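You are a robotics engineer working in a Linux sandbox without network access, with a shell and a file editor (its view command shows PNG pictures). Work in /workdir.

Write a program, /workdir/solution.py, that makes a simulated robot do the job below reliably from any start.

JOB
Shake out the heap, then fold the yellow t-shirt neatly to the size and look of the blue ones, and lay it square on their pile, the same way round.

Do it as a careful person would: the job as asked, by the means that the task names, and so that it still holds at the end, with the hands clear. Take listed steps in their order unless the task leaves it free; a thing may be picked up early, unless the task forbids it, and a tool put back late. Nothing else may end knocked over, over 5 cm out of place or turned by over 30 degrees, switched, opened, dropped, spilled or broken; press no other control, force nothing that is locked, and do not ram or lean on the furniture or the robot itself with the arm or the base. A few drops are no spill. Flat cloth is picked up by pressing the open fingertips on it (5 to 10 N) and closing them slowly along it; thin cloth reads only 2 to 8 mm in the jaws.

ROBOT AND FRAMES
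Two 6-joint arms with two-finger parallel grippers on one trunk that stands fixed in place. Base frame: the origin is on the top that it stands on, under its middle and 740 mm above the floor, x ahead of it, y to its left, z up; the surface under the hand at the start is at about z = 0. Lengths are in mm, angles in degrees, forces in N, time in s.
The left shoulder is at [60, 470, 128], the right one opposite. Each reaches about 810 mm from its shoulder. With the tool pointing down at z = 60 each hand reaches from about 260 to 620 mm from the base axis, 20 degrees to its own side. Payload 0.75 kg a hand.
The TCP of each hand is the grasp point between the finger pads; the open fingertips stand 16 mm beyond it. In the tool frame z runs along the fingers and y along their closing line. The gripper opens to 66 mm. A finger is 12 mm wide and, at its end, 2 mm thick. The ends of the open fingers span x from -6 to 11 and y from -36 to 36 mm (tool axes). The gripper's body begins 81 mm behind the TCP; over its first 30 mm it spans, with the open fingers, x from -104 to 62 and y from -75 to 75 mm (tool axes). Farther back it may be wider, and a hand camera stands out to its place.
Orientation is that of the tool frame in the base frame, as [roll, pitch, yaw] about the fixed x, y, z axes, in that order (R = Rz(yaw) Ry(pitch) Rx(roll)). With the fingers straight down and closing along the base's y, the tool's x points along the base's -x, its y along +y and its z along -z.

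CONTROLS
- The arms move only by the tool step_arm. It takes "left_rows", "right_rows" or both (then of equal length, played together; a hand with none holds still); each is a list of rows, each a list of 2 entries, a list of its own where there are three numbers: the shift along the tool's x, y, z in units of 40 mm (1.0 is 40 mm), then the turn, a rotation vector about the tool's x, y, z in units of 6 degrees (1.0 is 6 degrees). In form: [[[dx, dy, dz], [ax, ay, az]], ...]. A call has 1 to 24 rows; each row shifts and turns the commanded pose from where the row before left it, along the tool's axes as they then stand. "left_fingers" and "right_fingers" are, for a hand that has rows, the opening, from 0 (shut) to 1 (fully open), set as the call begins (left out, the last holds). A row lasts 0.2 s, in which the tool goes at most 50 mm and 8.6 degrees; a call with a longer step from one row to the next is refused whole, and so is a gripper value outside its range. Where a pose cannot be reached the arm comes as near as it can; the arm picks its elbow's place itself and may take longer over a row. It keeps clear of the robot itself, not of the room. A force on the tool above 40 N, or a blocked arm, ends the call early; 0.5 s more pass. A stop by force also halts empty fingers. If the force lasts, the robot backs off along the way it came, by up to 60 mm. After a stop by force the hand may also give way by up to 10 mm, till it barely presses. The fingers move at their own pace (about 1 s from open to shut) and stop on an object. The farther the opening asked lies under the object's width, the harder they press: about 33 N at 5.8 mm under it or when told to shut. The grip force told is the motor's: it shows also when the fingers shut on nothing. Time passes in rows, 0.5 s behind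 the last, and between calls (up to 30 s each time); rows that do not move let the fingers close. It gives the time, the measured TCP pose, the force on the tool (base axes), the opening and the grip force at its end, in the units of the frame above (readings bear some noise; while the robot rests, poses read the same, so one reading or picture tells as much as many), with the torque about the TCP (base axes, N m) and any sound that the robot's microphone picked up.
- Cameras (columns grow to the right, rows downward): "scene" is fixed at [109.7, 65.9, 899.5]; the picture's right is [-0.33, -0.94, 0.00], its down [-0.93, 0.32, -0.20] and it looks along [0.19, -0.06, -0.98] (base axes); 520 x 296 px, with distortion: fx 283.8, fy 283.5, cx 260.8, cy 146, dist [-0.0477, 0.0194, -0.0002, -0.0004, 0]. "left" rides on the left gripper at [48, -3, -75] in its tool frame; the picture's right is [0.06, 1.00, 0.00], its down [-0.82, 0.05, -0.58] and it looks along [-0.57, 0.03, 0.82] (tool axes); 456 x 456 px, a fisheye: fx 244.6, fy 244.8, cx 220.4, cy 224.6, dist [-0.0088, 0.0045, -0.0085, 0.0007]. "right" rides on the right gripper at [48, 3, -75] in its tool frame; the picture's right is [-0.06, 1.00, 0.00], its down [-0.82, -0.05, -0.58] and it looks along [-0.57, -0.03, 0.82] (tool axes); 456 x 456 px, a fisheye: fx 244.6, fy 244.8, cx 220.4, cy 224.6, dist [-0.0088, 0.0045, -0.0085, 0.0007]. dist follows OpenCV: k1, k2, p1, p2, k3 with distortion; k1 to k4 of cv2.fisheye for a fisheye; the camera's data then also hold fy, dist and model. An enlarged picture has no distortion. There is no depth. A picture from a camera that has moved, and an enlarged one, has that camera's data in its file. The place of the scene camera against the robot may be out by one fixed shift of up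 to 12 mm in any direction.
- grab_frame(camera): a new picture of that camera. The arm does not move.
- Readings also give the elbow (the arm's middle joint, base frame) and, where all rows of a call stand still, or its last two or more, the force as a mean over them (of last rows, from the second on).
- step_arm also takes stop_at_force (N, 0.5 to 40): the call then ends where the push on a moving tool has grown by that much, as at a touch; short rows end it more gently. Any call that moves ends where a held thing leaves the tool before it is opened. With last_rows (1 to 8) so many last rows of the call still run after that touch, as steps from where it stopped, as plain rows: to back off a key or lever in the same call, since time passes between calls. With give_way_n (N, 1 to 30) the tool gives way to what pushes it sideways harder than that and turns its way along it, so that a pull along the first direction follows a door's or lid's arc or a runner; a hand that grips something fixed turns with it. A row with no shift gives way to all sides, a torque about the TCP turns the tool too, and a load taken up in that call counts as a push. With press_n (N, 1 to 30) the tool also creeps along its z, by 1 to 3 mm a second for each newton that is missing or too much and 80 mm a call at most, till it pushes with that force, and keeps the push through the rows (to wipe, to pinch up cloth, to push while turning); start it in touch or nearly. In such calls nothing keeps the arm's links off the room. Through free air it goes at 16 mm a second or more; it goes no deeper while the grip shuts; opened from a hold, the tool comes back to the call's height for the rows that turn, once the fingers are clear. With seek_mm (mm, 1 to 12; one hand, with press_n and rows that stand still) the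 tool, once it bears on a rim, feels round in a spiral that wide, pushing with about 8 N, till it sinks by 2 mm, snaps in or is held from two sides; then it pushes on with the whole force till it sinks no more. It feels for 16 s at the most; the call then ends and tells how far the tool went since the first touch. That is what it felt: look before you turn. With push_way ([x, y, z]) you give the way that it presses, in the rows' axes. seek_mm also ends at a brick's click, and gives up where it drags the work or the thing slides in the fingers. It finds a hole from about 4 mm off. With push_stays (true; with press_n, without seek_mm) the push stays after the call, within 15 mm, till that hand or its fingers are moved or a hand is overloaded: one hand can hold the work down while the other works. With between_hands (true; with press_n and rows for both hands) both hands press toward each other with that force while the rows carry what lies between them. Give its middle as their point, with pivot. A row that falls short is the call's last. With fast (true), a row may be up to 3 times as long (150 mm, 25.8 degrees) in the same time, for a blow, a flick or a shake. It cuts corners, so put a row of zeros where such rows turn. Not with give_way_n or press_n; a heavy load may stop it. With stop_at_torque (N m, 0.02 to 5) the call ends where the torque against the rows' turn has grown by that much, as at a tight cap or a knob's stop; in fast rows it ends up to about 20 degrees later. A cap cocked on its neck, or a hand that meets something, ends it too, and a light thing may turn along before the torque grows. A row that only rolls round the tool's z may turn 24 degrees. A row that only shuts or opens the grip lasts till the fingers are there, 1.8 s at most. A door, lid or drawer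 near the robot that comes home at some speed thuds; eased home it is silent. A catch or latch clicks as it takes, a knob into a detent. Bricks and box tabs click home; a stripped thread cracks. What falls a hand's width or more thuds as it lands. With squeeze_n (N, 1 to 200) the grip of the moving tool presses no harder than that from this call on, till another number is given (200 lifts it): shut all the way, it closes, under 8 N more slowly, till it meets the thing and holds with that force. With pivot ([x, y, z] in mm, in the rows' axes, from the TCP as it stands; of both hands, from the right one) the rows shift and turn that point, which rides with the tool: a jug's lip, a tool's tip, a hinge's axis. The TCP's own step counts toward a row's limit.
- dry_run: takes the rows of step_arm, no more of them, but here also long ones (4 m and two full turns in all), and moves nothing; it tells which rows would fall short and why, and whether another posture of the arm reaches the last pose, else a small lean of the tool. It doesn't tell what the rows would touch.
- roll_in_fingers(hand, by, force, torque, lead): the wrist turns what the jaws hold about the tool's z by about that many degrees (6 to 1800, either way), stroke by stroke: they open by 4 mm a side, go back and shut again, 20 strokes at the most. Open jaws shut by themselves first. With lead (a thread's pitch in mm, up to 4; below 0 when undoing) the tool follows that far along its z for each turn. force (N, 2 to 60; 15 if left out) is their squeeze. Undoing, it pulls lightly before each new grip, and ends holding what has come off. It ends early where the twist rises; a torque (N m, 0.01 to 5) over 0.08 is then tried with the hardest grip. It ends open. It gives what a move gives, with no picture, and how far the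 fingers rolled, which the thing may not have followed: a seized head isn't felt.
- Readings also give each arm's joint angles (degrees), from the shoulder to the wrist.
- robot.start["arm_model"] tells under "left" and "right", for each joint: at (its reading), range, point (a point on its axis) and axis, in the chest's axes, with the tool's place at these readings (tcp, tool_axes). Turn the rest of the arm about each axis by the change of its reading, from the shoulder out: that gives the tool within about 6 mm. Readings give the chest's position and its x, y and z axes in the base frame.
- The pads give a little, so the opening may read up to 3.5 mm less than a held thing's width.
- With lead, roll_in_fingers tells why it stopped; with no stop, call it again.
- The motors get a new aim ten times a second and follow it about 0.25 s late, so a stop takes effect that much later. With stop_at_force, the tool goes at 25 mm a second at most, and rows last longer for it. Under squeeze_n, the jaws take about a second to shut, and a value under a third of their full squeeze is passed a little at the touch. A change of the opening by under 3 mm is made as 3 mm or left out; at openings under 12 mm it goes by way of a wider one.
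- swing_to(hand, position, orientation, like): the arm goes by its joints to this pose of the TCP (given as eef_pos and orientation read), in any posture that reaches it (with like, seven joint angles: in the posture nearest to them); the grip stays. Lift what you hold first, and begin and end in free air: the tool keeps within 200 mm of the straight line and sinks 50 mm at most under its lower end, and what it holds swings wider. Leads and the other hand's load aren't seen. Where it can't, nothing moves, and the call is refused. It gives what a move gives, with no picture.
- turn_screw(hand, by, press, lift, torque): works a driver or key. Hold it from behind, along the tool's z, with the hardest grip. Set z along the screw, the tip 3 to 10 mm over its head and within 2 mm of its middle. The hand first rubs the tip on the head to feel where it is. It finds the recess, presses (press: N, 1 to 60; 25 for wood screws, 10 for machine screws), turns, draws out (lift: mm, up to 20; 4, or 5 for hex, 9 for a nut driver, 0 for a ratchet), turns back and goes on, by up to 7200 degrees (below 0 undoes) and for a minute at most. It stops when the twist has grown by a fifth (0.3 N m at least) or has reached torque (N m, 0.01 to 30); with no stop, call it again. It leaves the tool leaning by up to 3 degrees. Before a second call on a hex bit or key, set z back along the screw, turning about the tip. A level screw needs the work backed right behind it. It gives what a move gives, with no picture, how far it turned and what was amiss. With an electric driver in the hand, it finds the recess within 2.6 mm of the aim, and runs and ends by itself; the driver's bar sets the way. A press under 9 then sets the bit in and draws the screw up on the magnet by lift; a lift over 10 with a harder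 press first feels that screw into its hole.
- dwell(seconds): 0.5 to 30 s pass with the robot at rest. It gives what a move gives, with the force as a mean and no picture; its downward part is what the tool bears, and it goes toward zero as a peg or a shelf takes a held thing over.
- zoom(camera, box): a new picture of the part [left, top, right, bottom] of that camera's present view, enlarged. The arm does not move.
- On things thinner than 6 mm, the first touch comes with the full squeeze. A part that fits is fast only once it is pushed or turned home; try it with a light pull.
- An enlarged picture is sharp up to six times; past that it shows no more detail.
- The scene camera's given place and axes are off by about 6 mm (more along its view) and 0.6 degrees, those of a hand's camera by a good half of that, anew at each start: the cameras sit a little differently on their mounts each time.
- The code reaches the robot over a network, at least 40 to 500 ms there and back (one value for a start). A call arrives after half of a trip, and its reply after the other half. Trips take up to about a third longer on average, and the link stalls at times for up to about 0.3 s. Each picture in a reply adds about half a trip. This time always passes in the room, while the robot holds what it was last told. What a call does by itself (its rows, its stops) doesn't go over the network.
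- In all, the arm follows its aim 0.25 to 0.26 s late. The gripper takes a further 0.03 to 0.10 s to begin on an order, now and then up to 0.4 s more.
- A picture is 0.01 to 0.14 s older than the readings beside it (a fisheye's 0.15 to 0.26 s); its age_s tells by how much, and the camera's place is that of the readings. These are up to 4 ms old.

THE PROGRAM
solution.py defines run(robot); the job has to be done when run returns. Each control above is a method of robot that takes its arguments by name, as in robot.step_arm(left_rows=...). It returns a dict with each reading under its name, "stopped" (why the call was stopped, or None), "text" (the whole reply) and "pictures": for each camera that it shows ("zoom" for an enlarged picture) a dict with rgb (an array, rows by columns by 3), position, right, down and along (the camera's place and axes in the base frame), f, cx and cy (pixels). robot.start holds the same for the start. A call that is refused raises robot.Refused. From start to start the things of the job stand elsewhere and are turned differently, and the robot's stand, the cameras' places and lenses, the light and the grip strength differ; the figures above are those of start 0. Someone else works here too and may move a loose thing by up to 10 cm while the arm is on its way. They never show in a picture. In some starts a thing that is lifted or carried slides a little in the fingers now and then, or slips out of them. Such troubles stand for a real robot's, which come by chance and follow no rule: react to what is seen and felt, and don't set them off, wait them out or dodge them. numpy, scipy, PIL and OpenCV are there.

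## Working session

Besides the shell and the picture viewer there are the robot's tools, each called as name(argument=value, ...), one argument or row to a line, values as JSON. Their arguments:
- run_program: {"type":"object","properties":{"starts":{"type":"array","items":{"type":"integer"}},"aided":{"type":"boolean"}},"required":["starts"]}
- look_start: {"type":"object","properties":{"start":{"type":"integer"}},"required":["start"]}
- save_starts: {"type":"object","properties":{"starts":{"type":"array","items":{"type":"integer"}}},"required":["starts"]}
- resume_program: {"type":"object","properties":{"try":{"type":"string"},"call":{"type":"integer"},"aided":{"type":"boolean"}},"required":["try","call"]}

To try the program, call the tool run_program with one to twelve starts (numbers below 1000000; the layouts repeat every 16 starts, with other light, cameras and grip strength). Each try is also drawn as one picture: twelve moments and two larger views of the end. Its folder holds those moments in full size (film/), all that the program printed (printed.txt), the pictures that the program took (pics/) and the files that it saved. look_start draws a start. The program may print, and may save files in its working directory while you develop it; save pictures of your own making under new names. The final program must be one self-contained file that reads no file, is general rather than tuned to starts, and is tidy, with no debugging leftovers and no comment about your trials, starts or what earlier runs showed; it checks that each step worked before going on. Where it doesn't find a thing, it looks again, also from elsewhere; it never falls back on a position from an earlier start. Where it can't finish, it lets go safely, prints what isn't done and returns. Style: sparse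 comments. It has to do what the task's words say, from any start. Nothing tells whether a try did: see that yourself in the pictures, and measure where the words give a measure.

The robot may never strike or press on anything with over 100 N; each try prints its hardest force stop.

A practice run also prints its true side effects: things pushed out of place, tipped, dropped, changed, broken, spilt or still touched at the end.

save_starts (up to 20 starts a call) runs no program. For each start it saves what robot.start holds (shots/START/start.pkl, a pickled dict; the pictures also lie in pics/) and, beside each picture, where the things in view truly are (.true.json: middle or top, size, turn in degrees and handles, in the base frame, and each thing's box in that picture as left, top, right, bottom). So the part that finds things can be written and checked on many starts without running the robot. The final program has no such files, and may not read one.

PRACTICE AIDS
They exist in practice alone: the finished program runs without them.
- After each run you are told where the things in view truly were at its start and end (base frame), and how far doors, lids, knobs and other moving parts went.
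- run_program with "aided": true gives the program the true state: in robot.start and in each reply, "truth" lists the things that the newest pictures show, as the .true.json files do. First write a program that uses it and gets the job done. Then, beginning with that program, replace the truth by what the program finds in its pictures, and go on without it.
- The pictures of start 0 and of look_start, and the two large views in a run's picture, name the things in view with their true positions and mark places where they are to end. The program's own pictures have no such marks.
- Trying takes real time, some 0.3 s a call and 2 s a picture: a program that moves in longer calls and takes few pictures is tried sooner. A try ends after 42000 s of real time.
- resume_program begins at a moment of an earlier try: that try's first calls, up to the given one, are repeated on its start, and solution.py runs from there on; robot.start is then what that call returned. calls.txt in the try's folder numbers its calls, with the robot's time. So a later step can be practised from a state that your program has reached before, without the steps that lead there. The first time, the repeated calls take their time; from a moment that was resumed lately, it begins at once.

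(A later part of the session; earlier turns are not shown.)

View /workdir/tmp/m.png

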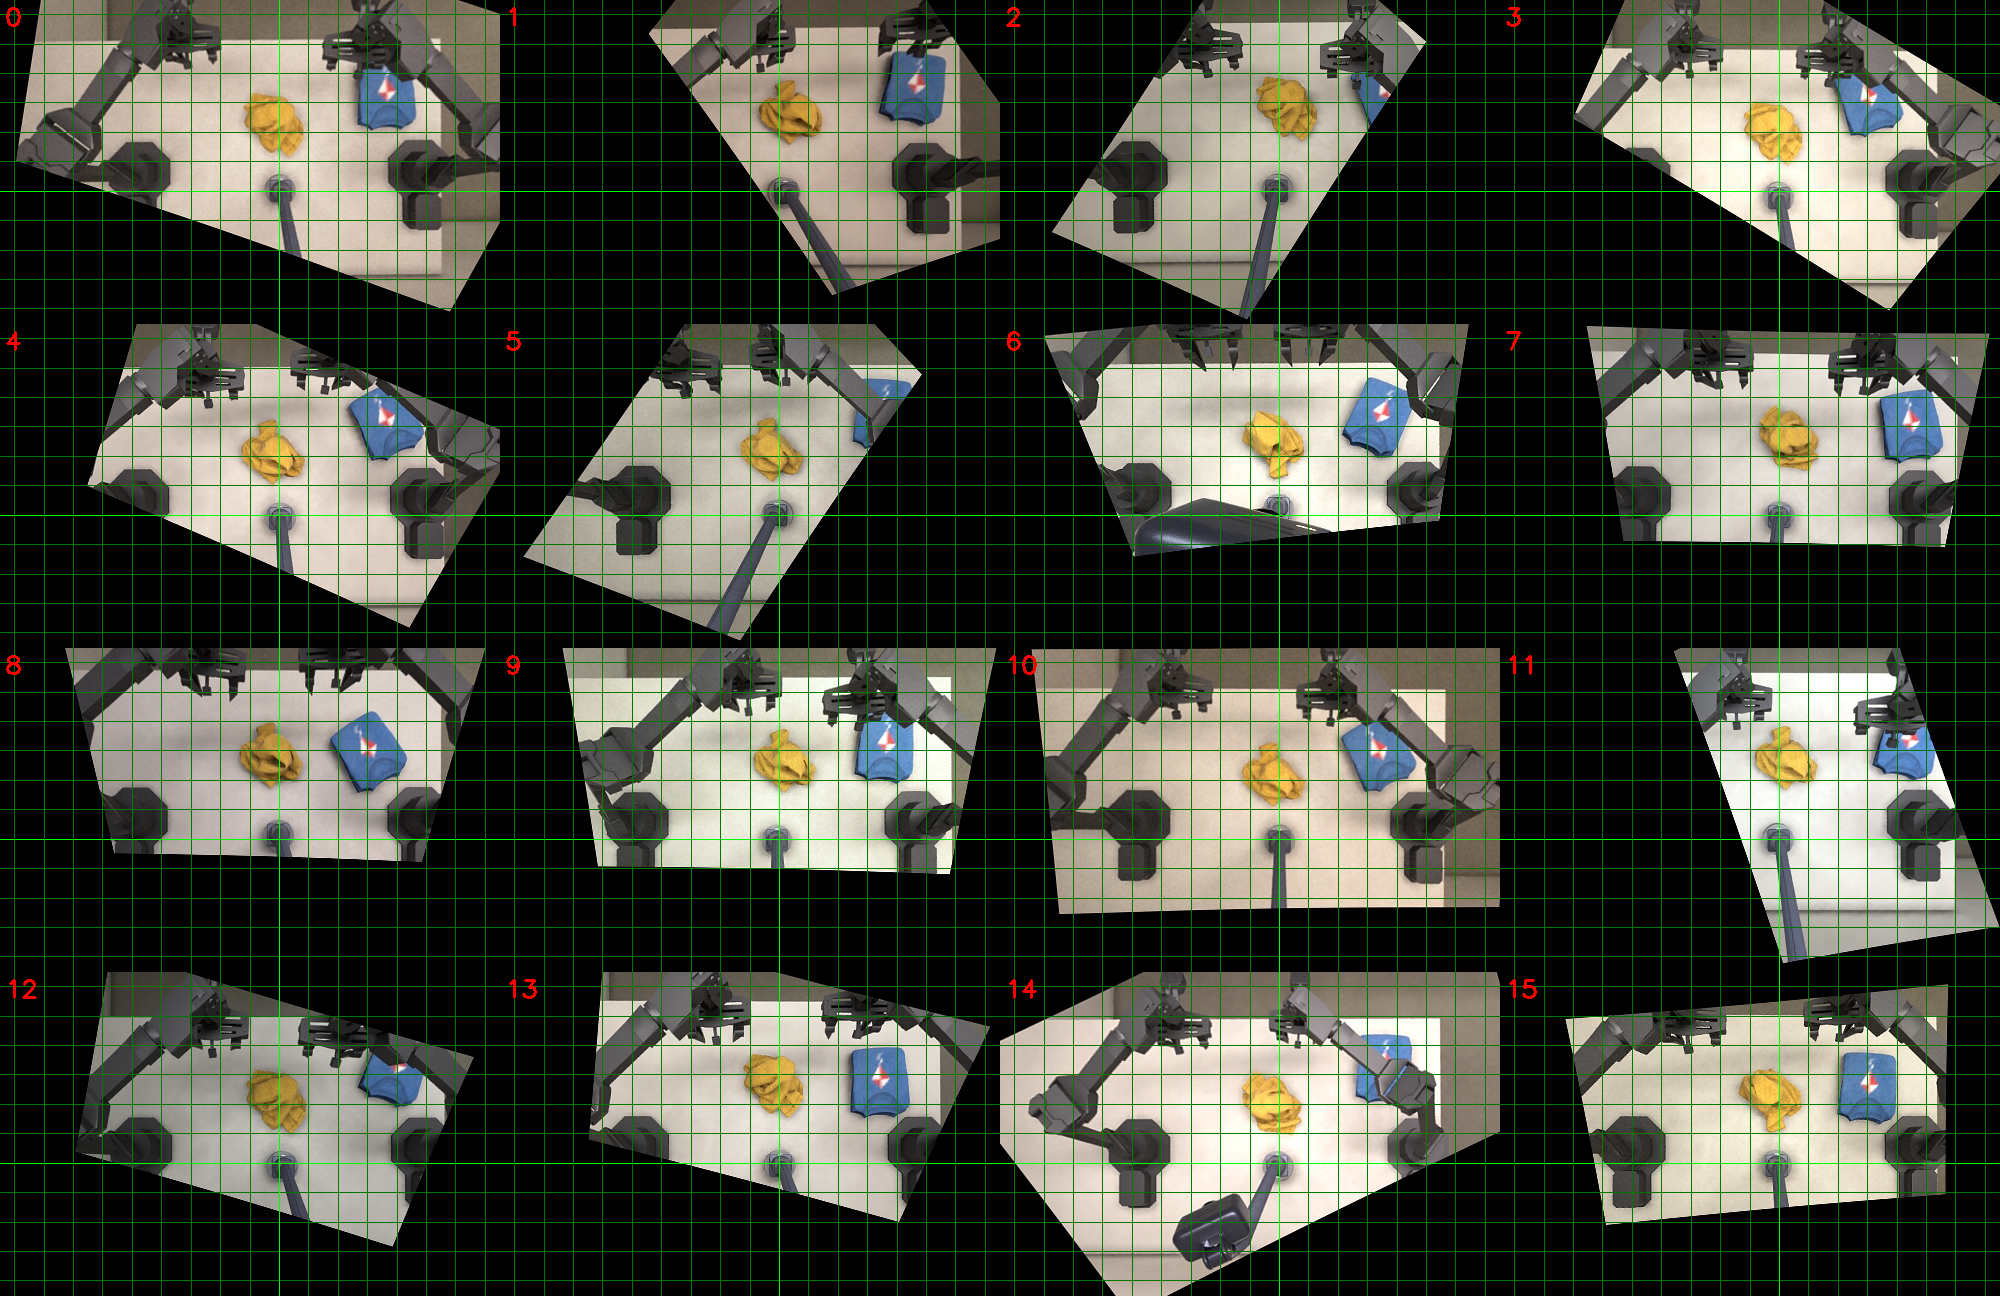

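```bash
cd /workdir; cat > solution.py <<'EOF'
import time, os
import numpy as np
def run(robot):
    print(os.getcwd(), [m for m in dir(robot) if not m.startswith('_')])
    print(robot.start.get('truth'))
    def T(name, **k):
        t=time.time(); r=getattr(robot,name)(**k)
        print(name, 'real %.1f'%(time.time()-t), list(r.get('pictures',{}).keys()), {kk:r.get(kk) for kk in ('time_s','right_eef_pos','right_orientation','right_force','stopped')})
        return r
    z=[[0,0,0],[0,0,0]]
    r=T('zoom',camera='scene',box=[215,120,310,205])
    print({k:v for k,v in r['pictures']['zoom'].items() if k!='rgb'}, r['pictures']['zoom']['rgb'].shape)
    r=T('zoom',camera='scene',box=[310,55,410,145])
    r=T('zoom',camera='right',box=[10,30,170,210])
    print({k:v for k,v in r['pictures']['zoom'].items() if k!='rgb'}, r['pictures']['zoom']['rgb'].shape)
    r=T('zoom',camera='scene',box=[0,0,520,296])
    print({k:v for k,v in r['pictures']['zoom'].items() if k!='rgb'}, r['pictures']['zoom']['rgb'].shape)
    r=T('step_arm',right_rows=[z]*2)
    print(r['text']); print(r.keys())
    r=T('step_arm',right_rows=[z]*2)
    r=T('step_arm',right_rows=[z]*2)
    r=T('step_arm',right_rows=[[[0,0,-0.5],[0,0,0]]]*4)
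    r=T('step_arm',right_rows=[[[0,0,0.5],[0,0,0]]]*4)
    r=T('step_arm',right_rows=[[[0,0,-0.5],[0,0,0]]]*4)
    r=T('step_arm',right_rows=[[[0,0,0.5],[0,0,0]]]*4)
    r=T('step_arm',right_rows=[[[0,0.5,0],[0,0,0]]]*4)
    r=T('step_arm',right_rows=[[[0,-0.5,0],[0,0,0]]]*4)
    r=T('dry_run',right_rows=[[[0,10,0],[0,0,0]]])
    print(r['text']); print(r.keys())
    r=T('dwell',seconds=5)
    r=T('grab_frame',camera='scene')
    print(r['text']); print(r.keys())
EOF
```

```text
(no output)
```

run_program(
  starts=[0],
  aided=true,
)

```text
start 0: the program ran to its end; ended at 19 s after 16 calls; force stops 0; side effects: none; picture: runs/003_start0/film.png
truly, at the start (base frame, mm): yellow t-shirt middle [224.0, 17.0, 32.0], its own corners (two of the hem, then the upper outer ends) [[220.0, 96.0, 1.0], [228.0, 24.0, 1.0], [126.0, -32.0, 1.0], [301.0, 72.0, 1.0]], the middle of its top edge [202.0, -67.0, 5.0], 21% lying open; folded blue t-shirt middle [310.0, -349.0, 31.0], turned 93.0 degrees; folded blue t-shirt middle [298.0, -355.0, 10.0], turned 91.0 degrees
truly, at the end (base frame, mm): yellow t-shirt middle [224.0, 17.0, 32.0], its own corners (two of the hem, then the upper outer ends) [[220.0, 96.0, 1.0], [228.0, 24.0, 1.0], [126.0, -32.0, 1.0], [301.0, 72.0, 1.0]], the middle of its top edge [202.0, -67.0, 5.0], 21% lying open; folded blue t-shirt middle [310.0, -349.0, 31.0], turned 93.0 degrees; folded blue t-shirt middle [298.0, -355.0, 10.0], turned 91.0 degrees
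eft_torque', 'left_grip_width', 'left_grip_force', 'left_joint angles', 'left_elbow', 'right_eef_pos', 'right_orientation', 'right_force', 'right_mean force', 'right_torque', 'right_grip_width', 'right_grip_force', 'right_joint angles', 'right_elbow', "right joints allow a turn about the tool's z of", 'chest position', 'chest axes', 'truth', 'pictures'])
step_arm real 0.6 [] {'time_s': 3.2, 'right_eef_pos': [322.9, -141.0, 269.9], 'right_orientation': [-179.0, -0.8, -179.5], 'right_force': [-0.1, 0.5, -1.0], 'stopped': None}
step_arm real 0.6 [] {'time_s': 4.3, 'right_eef_pos': [322.9, -141.0, 269.9], 'right_orientation': [-179.0, -0.8, -179.5], 'right_force': [-0.8, 0.1, -0.6], 'stopped': None}
step_arm real 0.9 [] {'time_s': 5.8, 'right_eef_pos': [322.5, -141.6, 347.1], 'right_orientation': [-179.1, -0.7, -179.5], 'right_force': [-7.1, -8.7, -8.7], 'stopped': None}
step_arm real 1.0 [] {'time_s': 7.3, 'right_eef_pos': [324.1, -139.7, 262.4], 'right_orientation': [-178.6, -1.2, -179.5], 'right_force': [6.3, 7.2, 3.7], 'stopped': None}
step_arm real 0.9 [] {'time_s': 8.8, 'right_eef_pos': [322.5, -141.4, 347.1], 'right_orientation': [-179.1, -0.7, -179.5], 'right_force': [-6.0, -7.2, -8.2], 'stopped': None}
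step_arm real 0.9 [] {'time_s': 10.2, 'right_eef_pos': [323.6, -140.2, 262.5], 'right_orientation': [-178.6, -1.2, -179.5], 'right_force': [6.1, 7.7, 3.9], 'stopped': None}
step_arm real 0.9 [] {'time_s': 11.7, 'right_eef_pos': [322.0, -63.6, 266.8], 'right_orientation': [-178.9, -0.8, -179.3], 'right_force': [-6.3, -10.6, -7.2], 'stopped': None}
step_arm real 1.1 [] {'time_s': 13.2, 'right_eef_pos': [323.4, -139.1, 262.5], 'right_orientation': [-178.7, -1.1, -179.7], 'right_force': [6.3, 7.8, 4.1], 'stopped': None}
dry_run real 0.2 [] {'time_s': None, 'right_eef_pos': None, 'right_orientation': None, 'right_force': None, 'stopped': None}
right hand would fall short: row 1 (row 1: joint 5 at its end (1 is at the shoulder); short by 303.0 mm and 0.0 degrees; no clear posture reaches the last pose from here)
dict_keys(['stopped', 'text', 'right hand would fall short', 'truth', 'pictures'])
dwell real 3.3 [] {'time_s': 19.1, 'right_eef_pos': [323.2, -139.4, 261.9], 'right_orientation': [-178.6, -1.1, -179.7], 'right_force': [5.8, 8.6, 4.6], 'stopped': None}
grab_frame real 0.5 ['scene'] {'time_s': None, 'right_eef_pos': None, 'right_orientation': None, 'right_force': None, 'stopped': None}
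taken
dict_keys(['stopped', 'text', 'taken', 'truth', 'pictures'])
```

```bash
cd /workdir; ls -R runs/003_start0; head -c 5000 runs/003_start0/printed.txt; cat runs/003_start0/calls.txt | head -20
```

```text
runs/003_start0:
calls.txt
film
film.png
pics
printed.txt
solution.py

runs/003_start0/film:
00_0s.png
01_0s.png
02_6s.png
03_6s.png
04_12s.png
05_12s.png
06_19s.png
07_19s.png
08_19s.png
09_19s.png
10_19s.png
11_19s.png

runs/003_start0/pics:
000_left.json
000_left.png
000_right.json
000_right.png
000_scene.json
000_scene.png
001_zoom.json
001_zoom.png
002_zoom.json
002_zoom.png
003_zoom.json
003_zoom.png
004_zoom.json
004_zoom.png
019_scene.json
019_scene.png
/workdir/runs/003_start0 ['Refused', 'start']
[{'name': 'yellow t-shirt', 'centre': [224.0, 17.0, 32.0], 'corners': [[324.0, 88.0, 4.0], [275.0, 118.0, 4.0], [107.0, -31.0, 8.0], [180.0, -82.0, 2.0]], 'top_z': 111.0, 'own_corners': [[220.0, 96.0, 1.0], [228.0, 24.0, 1.0], [126.0, -32.0, 1.0], [301.0, 72.0, 1.0]], 'lies_open': 0.21, 'neck': [202.0, -67.0, 5.0]}, {'name': 'folded blue t-shirt', 'centre': [310.0, -349.0, 31.0], 'size': [189.0, 229.0, 21.0], 'yaw': 93.0, 'tilt': 0, 'foot_top_z': [21.0, 42.0]}, {'name': 'folded blue t-shirt', 'centre': [298.0, -355.0, 10.0], 'size': [189.0, 229.0, 21.0], 'yaw': 91.0, 'tilt': 0, 'foot_top_z': [-2.0, 22.0]}]
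zoom real 0.4 ['zoom'] {'time_s': None, 'right_eef_pos': None, 'right_orientation': None, 'right_force': None, 'stopped': None}
{'position': array([109.7,  65.9, 899.5]), 'right': array([-0.3281, -0.9446,  0.    ]), 'down': array([-0.926 ,  0.3217, -0.1975]), 'along': array([ 0.1865, -0.0648, -0.9803]), 'f': 981.3, 'cx': 253.9, 'cy': 90.2, 'age_s': 0.073} (295, 520, 3)
zoom real 0.4 ['zoom'] {'time_s': None, 'right_eef_pos': None, 'right_orientation': None, 'right_force': None, 'stopped': None}
zoom real 0.5 ['zoom'] {'time_s': None, 'right_eef_pos': None, 'right_orientation': None, 'right_force': None, 'stopped': None}
{'position': array([ 276. , -137.5,  346. ]), 'right': array([ 0.0522,  0.9984, -0.0191]), 'down': array([ 0.8259, -0.0324,  0.563 ]), 'along': array([ 0.5616, -0.0452, -0.8262]), 'f': 218.8, 'cx': 469.1, 'cy': 469.1, 'age_s': 0.18} (456, 456, 3)
zoom real 0.4 ['zoom'] {'time_s': None, 'right_eef_pos': None, 'right_orientation': None, 'right_force': None, 'stopped': None}
{'position': array([109.7,  65.9, 899.5]), 'right': array([-0.3281, -0.9446,  0.    ]), 'down': array([-0.926 ,  0.3217, -0.1975]), 'along': array([ 0.1865, -0.0648, -0.9803]), 'f': 274.3, 'cx': 260.4, 'cy': 145.5, 'age_s': 0.083} (295, 520, 3)
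step_arm real 0.7 [] {'time_s': 2.1, 'right_eef_pos': [322.9, -141.0, 269.9], 'right_orientation': [-179.0, -0.8, -179.5], 'right_force': [-0.3, -1.3, -0.9], 'stopped': None}
time_s: 2.1
left_eef_pos: [356.1, 218.1, 234.7]
left_orientation: [179.2, -1.0, 179.7]
left_force: [1.4, -1.6, -0.3]
left_mean force: [0.93, -0.85, 0.58]
left_torque: [0.02, -0.02, -0.01]
left_grip_width: 66.1
left_grip_force: 0.1
left_joint angles: [40.4, 6.6, 0.0, 80.4, 0.1, 94.2, 40.1]
left_elbow: [130.9, 408.9, 419.1]
right_eef_pos: [322.9, -141.0, 269.9]
right_orientation: [-179.0, -0.8, -179.5]
right_force: [-0.3, -1.3, -0.9]
right_mean force: [-0.42, -0.71, -0.61]
right_torque: [0.1, 0.01, -0.02]
right_grip_width: 66.1
right_grip_force: 0.1
right_joint angles: [51.4, 14.6, 0.0, 62.7, 0.1, 104.1, 50.8]
right_elbow: [142.8, -366.1, 403.1]
right joints allow a turn about the tool's z of: [120.0, -220.0]
chest position: [-0.1, 0.1, 128.0]
chest axes: [[1.0, 0.0, 0.0], [0.0, 1.0, 0.0], [0.0, 0.0, 1.0]]
dict_keys(['stopped', 'text', 'time_s', 'left_eef_pos', 'left_orientation', 'left_force', 'left_mean force', 'left_torque', 'left_grip_width', 'left_grip_force', 'left_joint angles', 'left_elbow', 'right_eef_pos', 'right_orientation', 'right_force', 'right_mean force', 'right_torque', 'right_grip_width', 'right_grip_force', 'right_joint angles', 'right_elbow', "right joints allow a turn about the tool's z of", 'chest position', 'chest axes', 'truth', 'pictures'])
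step_arm real 0.6 [] {'time_s': 3.2, 'right_eef_pos': [322.9, -141.0, 269.9], 'right_orientation': [-179.0, -0.8, -179.5], 'right_force': [-0.1, 0.5, -1.0], 'stopped': None}
step_arm real 0.6 [] {'time_s': 4.3, 'right_eef_pos': [322.9, -141.0, 269.9], 'right_orientation': [-179.0, -0.8, -179.5], 'right_force': [-0.8, 0.1, -0.6], 'stopped': None}
step_arm real 0.9 [] {'time_s': 5.8, 'right_eef_pos': [322.5, -141.6, 347.1], 'right_orientation': [-179.1, -0.7, -179.5], 'right_force': [-7.1, -8.7, -8.7], 'stopped': None}
step_arm real 1.0 [] {'time_s': 7.3, 'right_eef_pos': [324.1, -139.7, 262.4], 'right_orientation': [-178.6, -1.2, -179.5], 'right_force': [6.3, 7.2, 3.7], 'stopped': None}
step_arm real 0.9 [] {'time_s': 8.8, 'right_eef_pos': [322.5, -141.4, 347.1], 'right_orientation': [-179.1, -0.7, -179.5], 'right_force': [-6.0, -7.2, -8.2], 'stopped': None}
step_arm real 0.9 [] {'time_s': 10.2, 'right_eef_pos': [323.6, -140.2, 262.5], 'right_orientation': [-178.6, -1.2, -179.5], 'right_force': [6.1, 7.7, 3.9], 'stopped': None}
step_arm real 0.9 [] {'time_s': 11.7, 'right_eef_pos': [322.0, -63.6, 266.8], 'right_orientation': [-178.9, -0.8, -179.3], 'right_force': [-6.3, -10.6, -7.2], 'stopped': None}
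step_arm real 1.1 [] {'time_s': 13.2, 'right_eef_pos': [323.4, -139.1, 262.5], 'right_orientation': [-178.7, -1.1, -179.7], 'right_force': [6.3, 7.8, 4.1], 'stopped': None}
dry_run real 0.2 [] {'time_s': None, 'right_eef_pos': None, 'right_orientation': None, 'right_force': None, 'stopped': None}
right hand would fall short: row 1 (row 1: joint 5 at its end (1 is at the shoulder); short by 303.0 mm and 0.0 degr1 0.1 s zoom
2 0.4 s zoom
3 0.6 s zoom
4 0.9 s zoom
5 2.1 s step_arm
6 3.2 s step_arm
7 4.3 s step_arm
8 5.8 s step_arm
9 7.3 s step_arm
10 8.8 s step_arm
11 10.2 s step_arm
12 11.7 s step_arm
13 13.2 s step_arm
14 13.4 s dry_run
15 19.1 s dwell
16 19.3 s grab_frame
```

View /workdir/runs/003_start0/film.png

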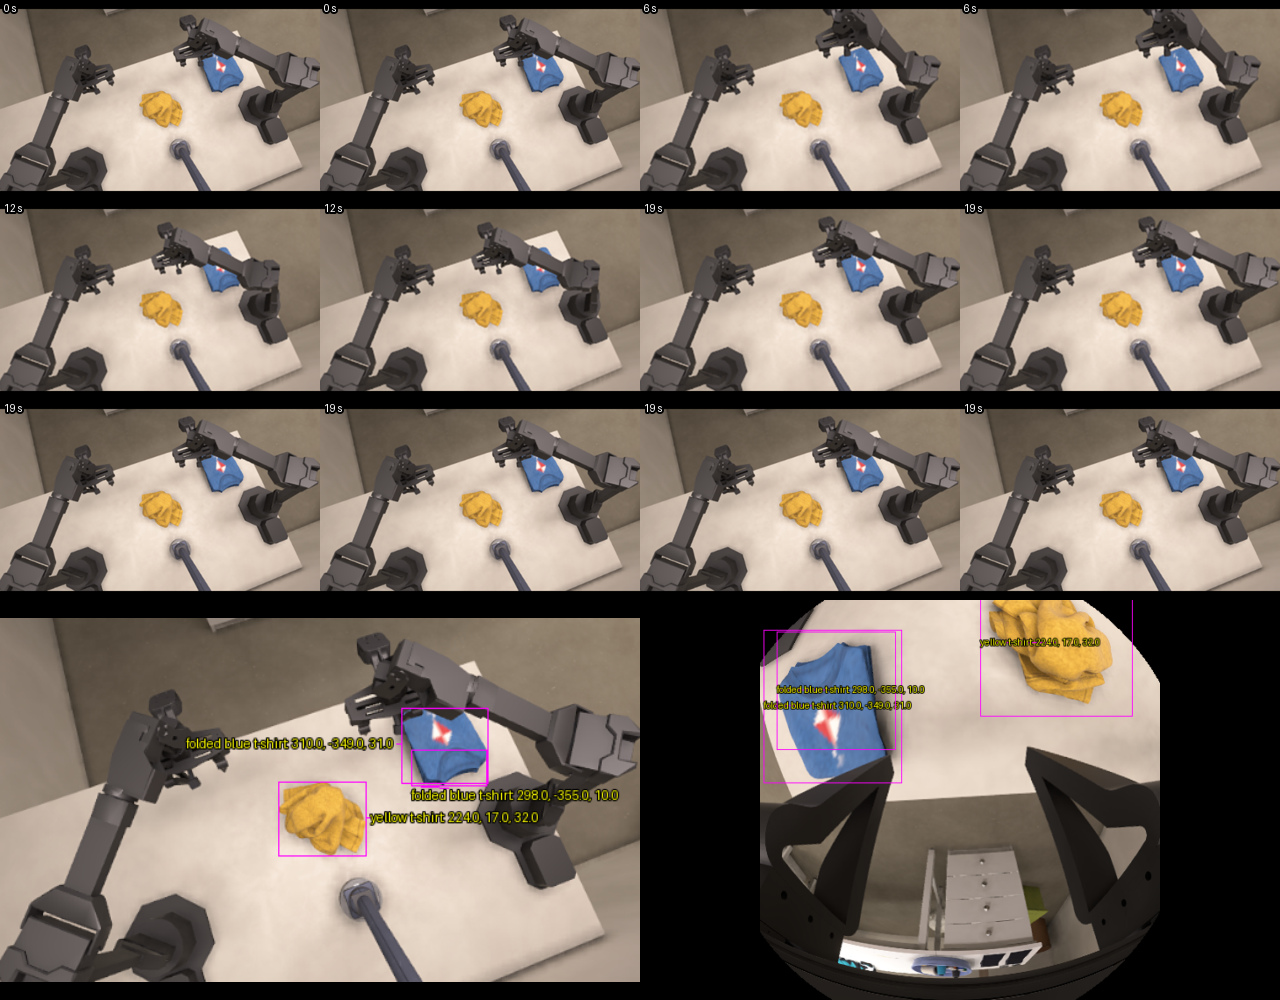

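```bash
cd /workdir; python3 -c "
import cv2,numpy as np
a=[cv2.imread(f'runs/003_start0/pics/00{i}_zoom.png') for i in (1,2)]
cv2.imwrite('tmp/m.png',cv2.resize(np.hstack(a),None,fx=1.5,fy=1.5,interpolation=cv2.INTER_CUBIC))
"
```

```text
(no output)
```

View /workdir/tmp/m.png

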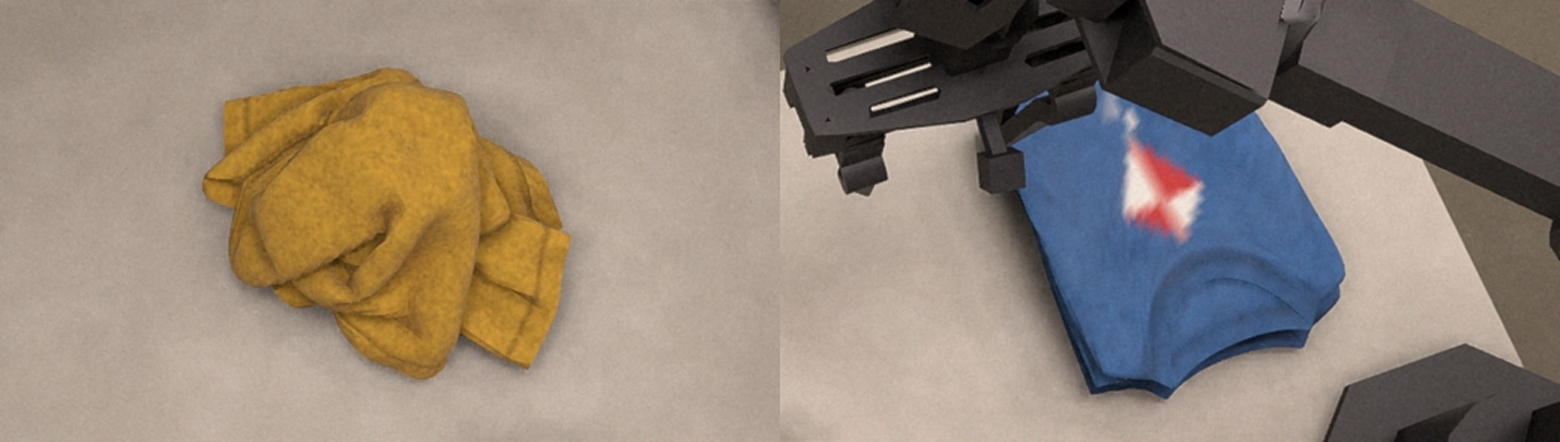

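```bash
cd /workdir; cat > dev/lib0.py <<'EOF'
import time, pickle
import numpy as np, cv2
from scipy.spatial.transform import Rotation as Rot, Slerp

HANDS=('left','right')
SH={'left':np.array([60.,470,128]),'right':np.array([60.,-470,128])}
L1,L2,L3=305.9,300.,200.
def unit(v):
    v=np.asarray(v,float); return v/(np.linalg.norm(v)+1e-12)
def joints(hand,p,R):
    d=np.asarray(p,float)-L3*R[:,2]-SH[hand]
    az=np.arctan2(d[1],d[0]); rho=np.hypot(d[0],d[1]); D=np.hypot(rho,d[2])
    c=(L1*L1+D*D-L2*L2)/(2*L1*D)
    a=np.arccos(np.clip(c,-1,1)); e1=np.arctan2(d[2],rho)+a
    el=np.arctan2(d[2]-L1*np.sin(e1),rho-L1*np.cos(e1))
    q2=90-np.degrees(e1)-11.3; q4=90-q2-np.degrees(el)
    f=np.array([np.cos(el)*np.cos(az),np.cos(el)*np.sin(az),np.sin(el)])
    n=np.array([-np.sin(az),np.cos(az),0]); u=np.cross(f,n)
    z=R[:,2]; q6=np.arccos(np.clip(z@f,-1,1)); q5=np.arctan2(z@n,-z@u)
    if abs(q5)>np.pi/2+0.3: q5-=np.sign(q5)*np.pi; q6=-q6
    n2=n*np.cos(q5)+u*np.sin(q5)
    q7=np.arctan2(np.cross(n2,R[:,1])@z,n2@R[:,1])
    return dict(D=D,az=np.degrees(az),q2=q2,q4=q4,q5=np.degrees(q5),q6=np.degrees(q6),q7=np.degrees(q7))
def pose_R(hand,p,tilt=0.,roll=0.):
    """tool leaning outward by tilt in the arm's plane, rolled about its own axis"""
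    d=np.asarray(p,float)-SH[hand]; az=np.degrees(np.arctan2(d[1],d[0]))
    return Rot.from_euler('ZYZ',[az,180-tilt,roll],degrees=True).as_matrix()
def down_R(yaw=0.):
    return Rot.from_euler('ZY',[yaw,180],degrees=True).as_matrix()

class Rig:
    def __init__(s,robot):
        s.robot=robot; s.r=dict(robot.start); s.cmd={}
        for h in HANDS: s.sync(h)
        s.n=0
    def pos(s,h): return np.array(s.r[h+'_eef_pos'],float)
    def rot(s,h): return Rot.from_euler('xyz',s.r[h+'_orientation'],degrees=True).as_matrix()
    def sync(s,h): s.cmd[h]=(s.pos(h),s.rot(h))
    def call(s,name,**k):
        t=time.time(); r=getattr(s.robot,name)(**k); s.n+=1
        s.r.update({a:b for a,b in r.items() if b is not None}); s.r['stopped']=r.get('stopped')
        s.real=time.time()-t
        return r
    def rows(s,h,poses):
        p0,R0=s.cmd[h]; out=[]
        for p,R in poses:
            out.append([(R0.T@(p-p0)/40).tolist(),(np.degrees(Rot.from_matrix(R0.T@R).as_rotvec())/6).tolist()])
            p0,R0=p,R
        s.cmd[h]=(p0,R0)
        return out
    def play(s,paths,fingers={},**k):
        n=len(next(iter(paths.values())))
        for i in range(0,n,24):
            a=dict(k)
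            for h,ps in paths.items():
                a[h+'_rows']=s.rows(h,ps[i:i+24])
                if h in fingers: a[h+'_fingers']=fingers[h]
            r=s.call('step_arm',**a)
            if r.get('stopped') or 'press_n' in k:
                for h in paths: s.sync(h)
                if r.get('stopped'): print('  stopped:',r['stopped']); break
        return r
    def go(s,fingers={},step=40.,turn=7.5,hold=0,opts={},**ways):
        """ways: hand -> list of (p,R)"""
        ways={h:(w if isinstance(w,list) else [w]) for h,w in ways.items()}
        m=max(len(w) for w in ways.values()); paths={h:[] for h in ways}; cur={h:s.cmd[h] for h in ways}
        for i in range(m):
            tg={h:w[min(i,len(w)-1)] for h,w in ways.items()}
            tg={h:(np.asarray(t[0],float),cur[h][1] if t[1] is None else t[1]) for h,t in tg.items()}
            n=1
            for h in ways:
                n=max(n,np.linalg.norm(tg[h][0]-cur[h][0])/step,np.degrees(Rot.from_matrix(cur[h][1].T@tg[h][1]).magnitude())/turn)
            n=int(np.ceil(n))
            for h in ways:
                rv=Rot.from_matrix(cur[h][1].T@tg[h][1]).as_rotvec()
                for j in range(1,n+1):
                    paths[h].append((cur[h][0]+(tg[h][0]-cur[h][0])*j/n,cur[h][1]@Rot.from_rotvec(rv*j/n).as_matrix()))
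            cur=tg
        for h in ways: paths[h]+=[paths[h][-1]]*hold
        return s.play(paths,fingers,**opts)
    def still(s,hands,n,fingers={},**k):
        return s.play({h:[s.cmd[h]]*n for h in hands},fingers,**k)
    def say(s,tag,hands=HANDS):
        o=f"[{s.n} t={s.r.get('time_s')} real={s.real:.1f}] {tag}:"
        for h in hands:
            o+=f" {h[0].upper()} {np.round(s.pos(h))} cmd-err {np.round(s.pos(h)-s.cmd[h][0])} F{np.round(s.r[h+'_force'])} w{s.r[h+'_grip_width']} g{s.r[h+'_grip_force']}"
        print(o)
    def truth(s):
        for t in s.r.get('truth',[]):
            if 'yellow' in t['name']: print('    truth',{k:t[k] for k in ('own_corners','neck','lies_open','top_z') if k in t})
    def snap(s,cam='scene'):
        return s.call('grab_frame',camera=cam)['pictures'][cam]
EOF
cat > dev/e1.py <<'EOF'
def run(robot):
    g=Rig(robot)
    h='right'
    pl=np.array([250,400,300.]); 
    p=np.array([224,17,150.])
    g.go(left=(pl,pose_R('left',pl)),right=(p,pose_R(h,p))); g.say('above')
    print(joints(h,g.pos(h),g.rot(h)), g.r['right_joint angles'])
    print(joints('left',g.pos('left'),g.rot('left')), g.r['left_joint angles'])
    g.snap('right')
    g.go(right=([224,17,60],None),step=20); g.say('down',[h])
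    g.snap('right')
    g.still([h],6,{h:0}); g.say('closed',[h])
    g.snap('right')
    p=np.array([280,0,300.])
    g.go(right=(p,pose_R(h,p,30))); g.say('up',[h]); g.truth()
    g.snap(); g.snap('right')
    p=np.array([280,0,600.])
    pl=np.array([280,400,300.])
    g.go(right=(p,pose_R(h,p,80))); g.say('up',[h]); g.truth()
    print(joints(h,g.pos(h),g.rot(h)), g.r['right_joint angles'])
    g.snap(); g.snap('right')
    g.go(left=(pl,pose_R('left',[280,0,0],45))); g.say('look'); g.truth()
    g.snap('left')
    for i in range(3):
        g.call('dwell',seconds=1); g.say('dwell'); g.truth()
    g.snap('left')
EOF
cat dev/lib0.py dev/e1.py > solution.py
cat > dev/sheet.py <<'EOF'
import sys,glob,cv2,numpy as np,os
def sheet(fs,out='/workdir/tmp/m.png',h=300,W=1900):
    rows=[];row=[];w=0
    for f in fs:
        im=cv2.imread(f); im=cv2.resize(im,(int(im.shape[1]*h/im.shape[0]),h),interpolation=cv2.INTER_AREA)
        cv2.putText(im,os.path.basename(f)[:-4],(4,16),0,0.5,(0,0,255),1,cv2.LINE_AA)
        if w+im.shape[1]>W: rows.append(row);row=[];w=0
        row.append(im);w+=im.shape[1]
    rows.append(row)
    rows=[np.hstack(r) for r in rows]; W=max(r.shape[1] for r in rows)
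    cv2.imwrite(out,np.vstack([np.pad(r,((0,0),(0,W-r.shape[1]),(0,0))) for r in rows]))
if __name__=='__main__':
    d=sys.argv[1]
    if d=='last': d=sorted(glob.glob('/workdir/runs/*'))[-1]
    elif d.isdigit(): d=glob.glob('/workdir/runs/%03d_*'%int(d))[0]
    pat=sys.argv[2] if len(sys.argv)>2 else 'pics/*.png'
    fs=[f for f in sorted(glob.glob(d+'/'+pat)) if '/000_' not in f or 'pics' not in pat]
    h=int(sys.argv[3]) if len(sys.argv)>3 else 300
    if len(sys.argv)>4: fs=eval('fs[%s]'%sys.argv[4])
    print(d,len(fs)); sheet(fs,h=h)
EOF
```

```text
(no output)
```

run_program(
  starts=[0],
  aided=true,
)

```text
start 0: the program ran to its end; ended at 22 s after 18 calls; force stops 0; side effects: small tee is still touched; picture: runs/004_start0/film.png
truly, at the start (base frame, mm): yellow t-shirt middle [224.0, 17.0, 32.0], its own corners (two of the hem, then the upper outer ends) [[220.0, 96.0, 1.0], [228.0, 24.0, 1.0], [126.0, -32.0, 1.0], [301.0, 72.0, 1.0]], the middle of its top edge [202.0, -67.0, 5.0], 21% lying open; folded blue t-shirt middle [310.0, -349.0, 31.0], turned 93.0 degrees; folded blue t-shirt middle [298.0, -355.0, 10.0], turned 91.0 degrees
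truly, at the end (base frame, mm): yellow t-shirt middle [300.0, 47.0, 545.0], its own corners (two of the hem, then the upper outer ends) [[291.0, 107.0, 498.0], [315.0, 67.0, 547.0], [273.0, 66.0, 448.0], [325.0, 101.0, 422.0]], the middle of its top edge [315.0, 24.0, 457.0], 11% lying open
.float64(-0.015516358613083182)} [19.9, -28.0, 0.0, 102.7, 0.5, 104.7, 0.0]
[3 t=4.6 real=6.9] down: R [226.  19.  66.] cmd-err [2. 2. 6.] F[0. 2. 3.] w66.1 g0.0
[5 t=8.0 real=39.7] closed: R [225.  18.  63.] cmd-err [1. 1. 3.] F[-2. -3.  2.] w8.4 g33.5
[7 t=10.3 real=24.2] up: R [278.   2. 286.] cmd-err [ -2.   2. -14.] F[-1.  0. -3.] w8.4 g33.2
    truth {'own_corners': [[274.0, 82.0, 145.0], [299.0, 39.0, 191.0], [247.0, -9.0, 117.0], [320.0, 85.0, 60.0]], 'neck': [299.0, -44.0, 132.0], 'lies_open': 0.12, 'top_z': 307.0}
[10 t=13.2 real=22.6] up: R [277.   0. 597.] cmd-err [-3.  0. -3.] F[ -4.  -7. -10.] w8.4 g33.1
    truth {'own_corners': [[291.0, 113.0, 502.0], [317.0, 69.0, 546.0], [276.0, 69.0, 447.0], [334.0, 115.0, 424.0]], 'neck': [318.0, 26.0, 455.0], 'lies_open': 0.12, 'top_z': 628.0}
{'D': np.float64(599.8226772492465), 'az': np.float64(65.44256258103349), 'q2': np.float64(13.045998586271661), 'q4': np.float64(27.54455078451636), 'q5': np.float64(-0.5417074689952901), 'q6': np.float64(60.10432569820852), 'q7': np.float64(-0.019134341872202743)} [65.4, 13.4, 0.0, 26.9, -0.5, 60.4, -0.1]
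[13 t=16.4 real=28.4] look: L [278. 401. 302.] cmd-err [-2.  1.  2.] F[ 1. -1.  2.] w66.1 g0.0 R [276.   1. 599.] cmd-err [-4.  1. -1.] F[-0.  0. -1.] w8.4 g33.2
    truth {'own_corners': [[291.0, 107.0, 498.0], [315.0, 67.0, 547.0], [273.0, 66.0, 448.0], [325.0, 101.0, 422.0]], 'neck': [315.0, 24.0, 457.0], 'lies_open': 0.11, 'top_z': 629.0}
[15 t=18.4 real=18.1] dwell: L [278. 401. 301.] cmd-err [-2.  1.  1.] F[ 2. -1.  3.] w66.1 g0.0 R [276.   1. 599.] cmd-err [-4.  1. -1.] F[-1. -1. -0.] w8.4 g33.2
    truth {'own_corners': [[291.0, 107.0, 499.0], [315.0, 67.0, 547.0], [273.0, 66.0, 448.0], [325.0, 102.0, 422.0]], 'neck': [315.0, 24.0, 457.0], 'lies_open': 0.11, 'top_z': 629.0}
[16 t=20.0 real=16.0] dwell: L [278. 401. 301.] cmd-err [-2.  1.  1.] F[ 1. -1.  2.] w66.1 g0.1 R [276.   1. 599.] cmd-err [-4.  1. -1.] F[-1.  0.  1.] w8.4 g32.6
    truth {'own_corners': [[291.0, 107.0, 498.0], [315.0, 67.0, 547.0], [273.0, 66.0, 448.0], [325.0, 102.0, 422.0]], 'neck': [315.0, 24.0, 457.0], 'lies_open': 0.11, 'top_z': 629.0}
[17 t=21.7 real=16.3] dwell: L [278. 401. 301.] cmd-err [-2.  1.  1.] F[ 1. -2.  3.] w66.1 g0.0 R [276.   1. 599.] cmd-err [-4.  1. -1.] F[-0.  0. -0.] w8.4 g33.6
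    truth {'own_corners': [[291.0, 107.0, 498.0], [315.0, 67.0, 547.0], [273.0, 66.0, 448.0], [325.0, 102.0, 422.0]], 'neck': [315.0, 24.0, 457.0], 'lies_open': 0.11, 'top_z': 629.0}
```

```bash
cd /workdir; python3 dev/sheet.py last
```

```text
/workdir/runs/004_start0 9
```

View /workdir/tmp/m.png

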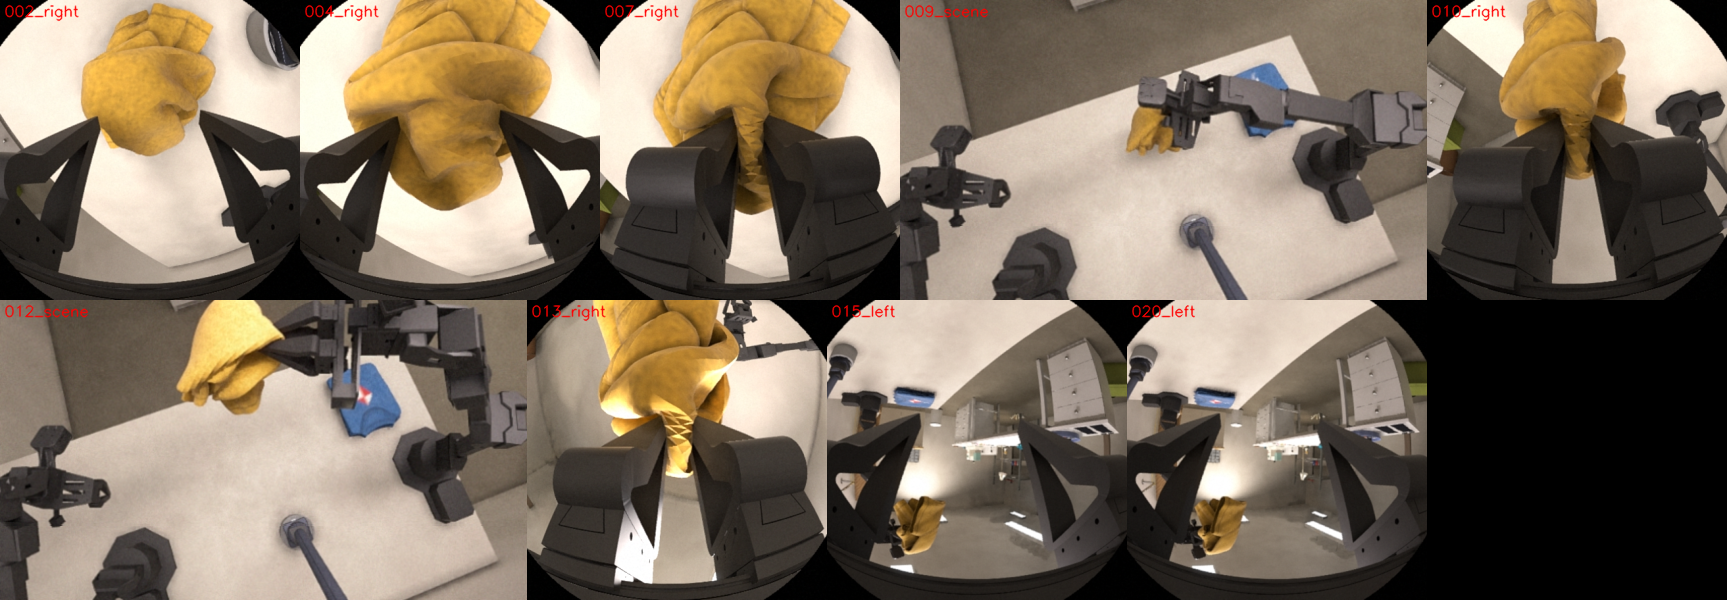

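```bash
cd /workdir; which gcc g++ cc clang tcc rustc go as ld; python3 -m pip list 2>/dev/null | head -50; lscpu | head -20; cat runs/004_start0/calls.txt
```

```text
1 2.6 s step_arm
2 2.8 s grab_frame
3 4.6 s step_arm
4 4.8 s grab_frame
5 8.0 s step_arm
6 8.2 s grab_frame
7 10.3 s step_arm
8 10.5 s grab_frame
9 10.8 s grab_frame
10 13.2 s step_arm
11 13.3 s grab_frame
12 13.6 s grab_frame
13 16.4 s step_arm
14 16.6 s grab_frame
15 18.4 s dwell
16 20.0 s dwell
17 21.7 s dwell
18 21.9 s grab_framewhich: no gcc in (/usr/local/sbin:/usr/local/bin:/usr/sbin:/usr/bin:/sbin:/bin)
which: no g++ in (/usr/local/sbin:/usr/local/bin:/usr/sbin:/usr/bin:/sbin:/bin)
which: no cc in (/usr/local/sbin:/usr/local/bin:/usr/sbin:/usr/bin:/sbin:/bin)
which: no clang in (/usr/local/sbin:/usr/local/bin:/usr/sbin:/usr/bin:/sbin:/bin)
which: no tcc in (/usr/local/sbin:/usr/local/bin:/usr/sbin:/usr/bin:/sbin:/bin)
which: no rustc in (/usr/local/sbin:/usr/local/bin:/usr/sbin:/usr/bin:/sbin:/bin)
which: no go in (/usr/local/sbin:/usr/local/bin:/usr/sbin:/usr/bin:/sbin:/bin)
which: no as in (/usr/local/sbin:/usr/local/bin:/usr/sbin:/usr/bin:/sbin:/bin)
which: no ld in (/usr/local/sbin:/usr/local/bin:/usr/sbin:/usr/bin:/sbin:/bin)
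bash: lscpu: command not found
```

```bash
cd /workdir; cat > dev/e2.py <<'EOF'
def run(robot):
    g=Rig(robot)
    h='right'
    g.r.update(g.call('dwell',seconds=0.5)); g.sync('left'); g.sync('right')
    p=np.array([280,0,560.]); R=pose_R(h,p,60)
    pl=np.array([280,400,300.])
    g.go(right=(p,R),left=(pl,pose_R('left',[280,0,0],70,180*0))); g.say('pos'); g.truth()
    for amp,n in ((100,3),(145,3)):
        d=np.array([0,0,-amp])
        path=[]
        for i in range(n): path+=[(p+d,R),(p+d,R),(p,R),(p,R)]
        g.play({h:path},fast=True); g.say('shake',[h]); g.truth()
        g.snap('left'); g.snap('right')
    d=np.array([0,0,-145])
    path=[]
    for i in range(4): path+=[(p+d,R),(p,R)]
    g.play({h:path},fast=True); g.say('shake',[h]); g.truth()
    g.snap('left'); g.snap('right')
    path=[]
    R1=pose_R(h,p,35);R2=pose_R(h,p,85)
    path=[(p,R2)]
    for i in range(3): path+=[(p+d*.5,R),(p+d,R1),(p+d*.5,R),(p,R2)]
    g.play({h:path},fast=True); g.say('shake',[h]); g.truth()
    g.snap('left'); g.snap('right'); g.snap()
EOF
cat dev/lib0.py dev/e2.py > solution.py
```

```text
(no output)
```

resume_program(
  try="runs/004_start0",
  call=10,
  aided=true,
)

```text
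start 0: the program ran to its end; ended at 47 s after 15 calls; force stops 0; side effects: small tee is still touched; picture: runs/005_start0/film.png
truly, at the start (base frame, mm): yellow t-shirt middle [224.0, 17.0, 32.0], its own corners (two of the hem, then the upper outer ends) [[220.0, 96.0, 1.0], [228.0, 24.0, 1.0], [126.0, -32.0, 1.0], [301.0, 72.0, 1.0]], the middle of its top edge [202.0, -67.0, 5.0], 21% lying open; folded blue t-shirt middle [310.0, -349.0, 31.0], turned 93.0 degrees; folded blue t-shirt middle [298.0, -355.0, 10.0], turned 91.0 degrees
truly, at the end (base frame, mm): yellow t-shirt middle [311.0, 51.0, 518.0], its own corners (two of the hem, then the upper outer ends) [[305.0, 109.0, 474.0], [329.0, 72.0, 525.0], [291.0, 84.0, 423.0], [336.0, 112.0, 400.0]], the middle of its top edge [329.0, 34.0, 429.0], 11% lying open
[2 t=17.2 real=34.2] pos: L [278. 401. 301.] cmd-err [-2.  1.  1.] F[ 1. -1.  2.] w66.1 g0.1 R [275.  -4. 573.] cmd-err [-5. -4. 13.] F[-1. -2. -4.] w8.4 g32.6
    truth {'own_corners': [[287.0, 96.0, 462.0], [313.0, 59.0, 511.0], [268.0, 49.0, 415.0], [326.0, 94.0, 385.0]], 'neck': [311.0, 7.0, 426.0], 'lies_open': 0.11, 'top_z': 601.0}
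[3 t=24.5 real=83.5] shake: R [278.  -4. 571.] cmd-err [-2. -4. 11.] F[-3. -6. -8.] w8.4 g33.1
    truth {'own_corners': [[289.0, 92.0, 458.0], [315.0, 57.0, 509.0], [270.0, 47.0, 412.0], [323.0, 83.0, 381.0]], 'neck': [313.0, 7.0, 423.0], 'lies_open': 0.11, 'top_z': 599.0}
[6 t=34.1 real=104.2] shake: R [277.  -4. 573.] cmd-err [-3. -4. 13.] F[-2. -4. -5.] w8.4 g32.9
    truth {'own_corners': [[288.0, 92.0, 459.0], [314.0, 57.0, 511.0], [268.0, 48.0, 414.0], [322.0, 84.0, 383.0]], 'neck': [312.0, 7.0, 425.0], 'lies_open': 0.11, 'top_z': 601.0}
[9 t=41.0 real=68.4] shake: R [278.  -1. 570.] cmd-err [-2. -1. 10.] F[-3. -6. -7.] w8.4 g33.9
    truth {'own_corners': [[288.0, 93.0, 456.0], [314.0, 60.0, 508.0], [267.0, 49.0, 412.0], [328.0, 95.0, 381.0]], 'neck': [310.0, 8.0, 423.0], 'lies_open': 0.11, 'top_z': 598.0}
[12 t=46.1 real=51.6] shake: R [281.   1. 562.] cmd-err [1. 1. 2.] F[4. 6. 6.] w8.4 g33.4
    truth {'own_corners': [[305.0, 108.0, 475.0], [329.0, 72.0, 526.0], [292.0, 85.0, 424.0], [334.0, 107.0, 400.0]], 'neck': [330.0, 38.0, 430.0], 'lies_open': 0.11, 'top_z': 597.0}
```

```bash
cd /workdir; python3 dev/sheet.py last
```

```text
/workdir/runs/005_start0 9
```

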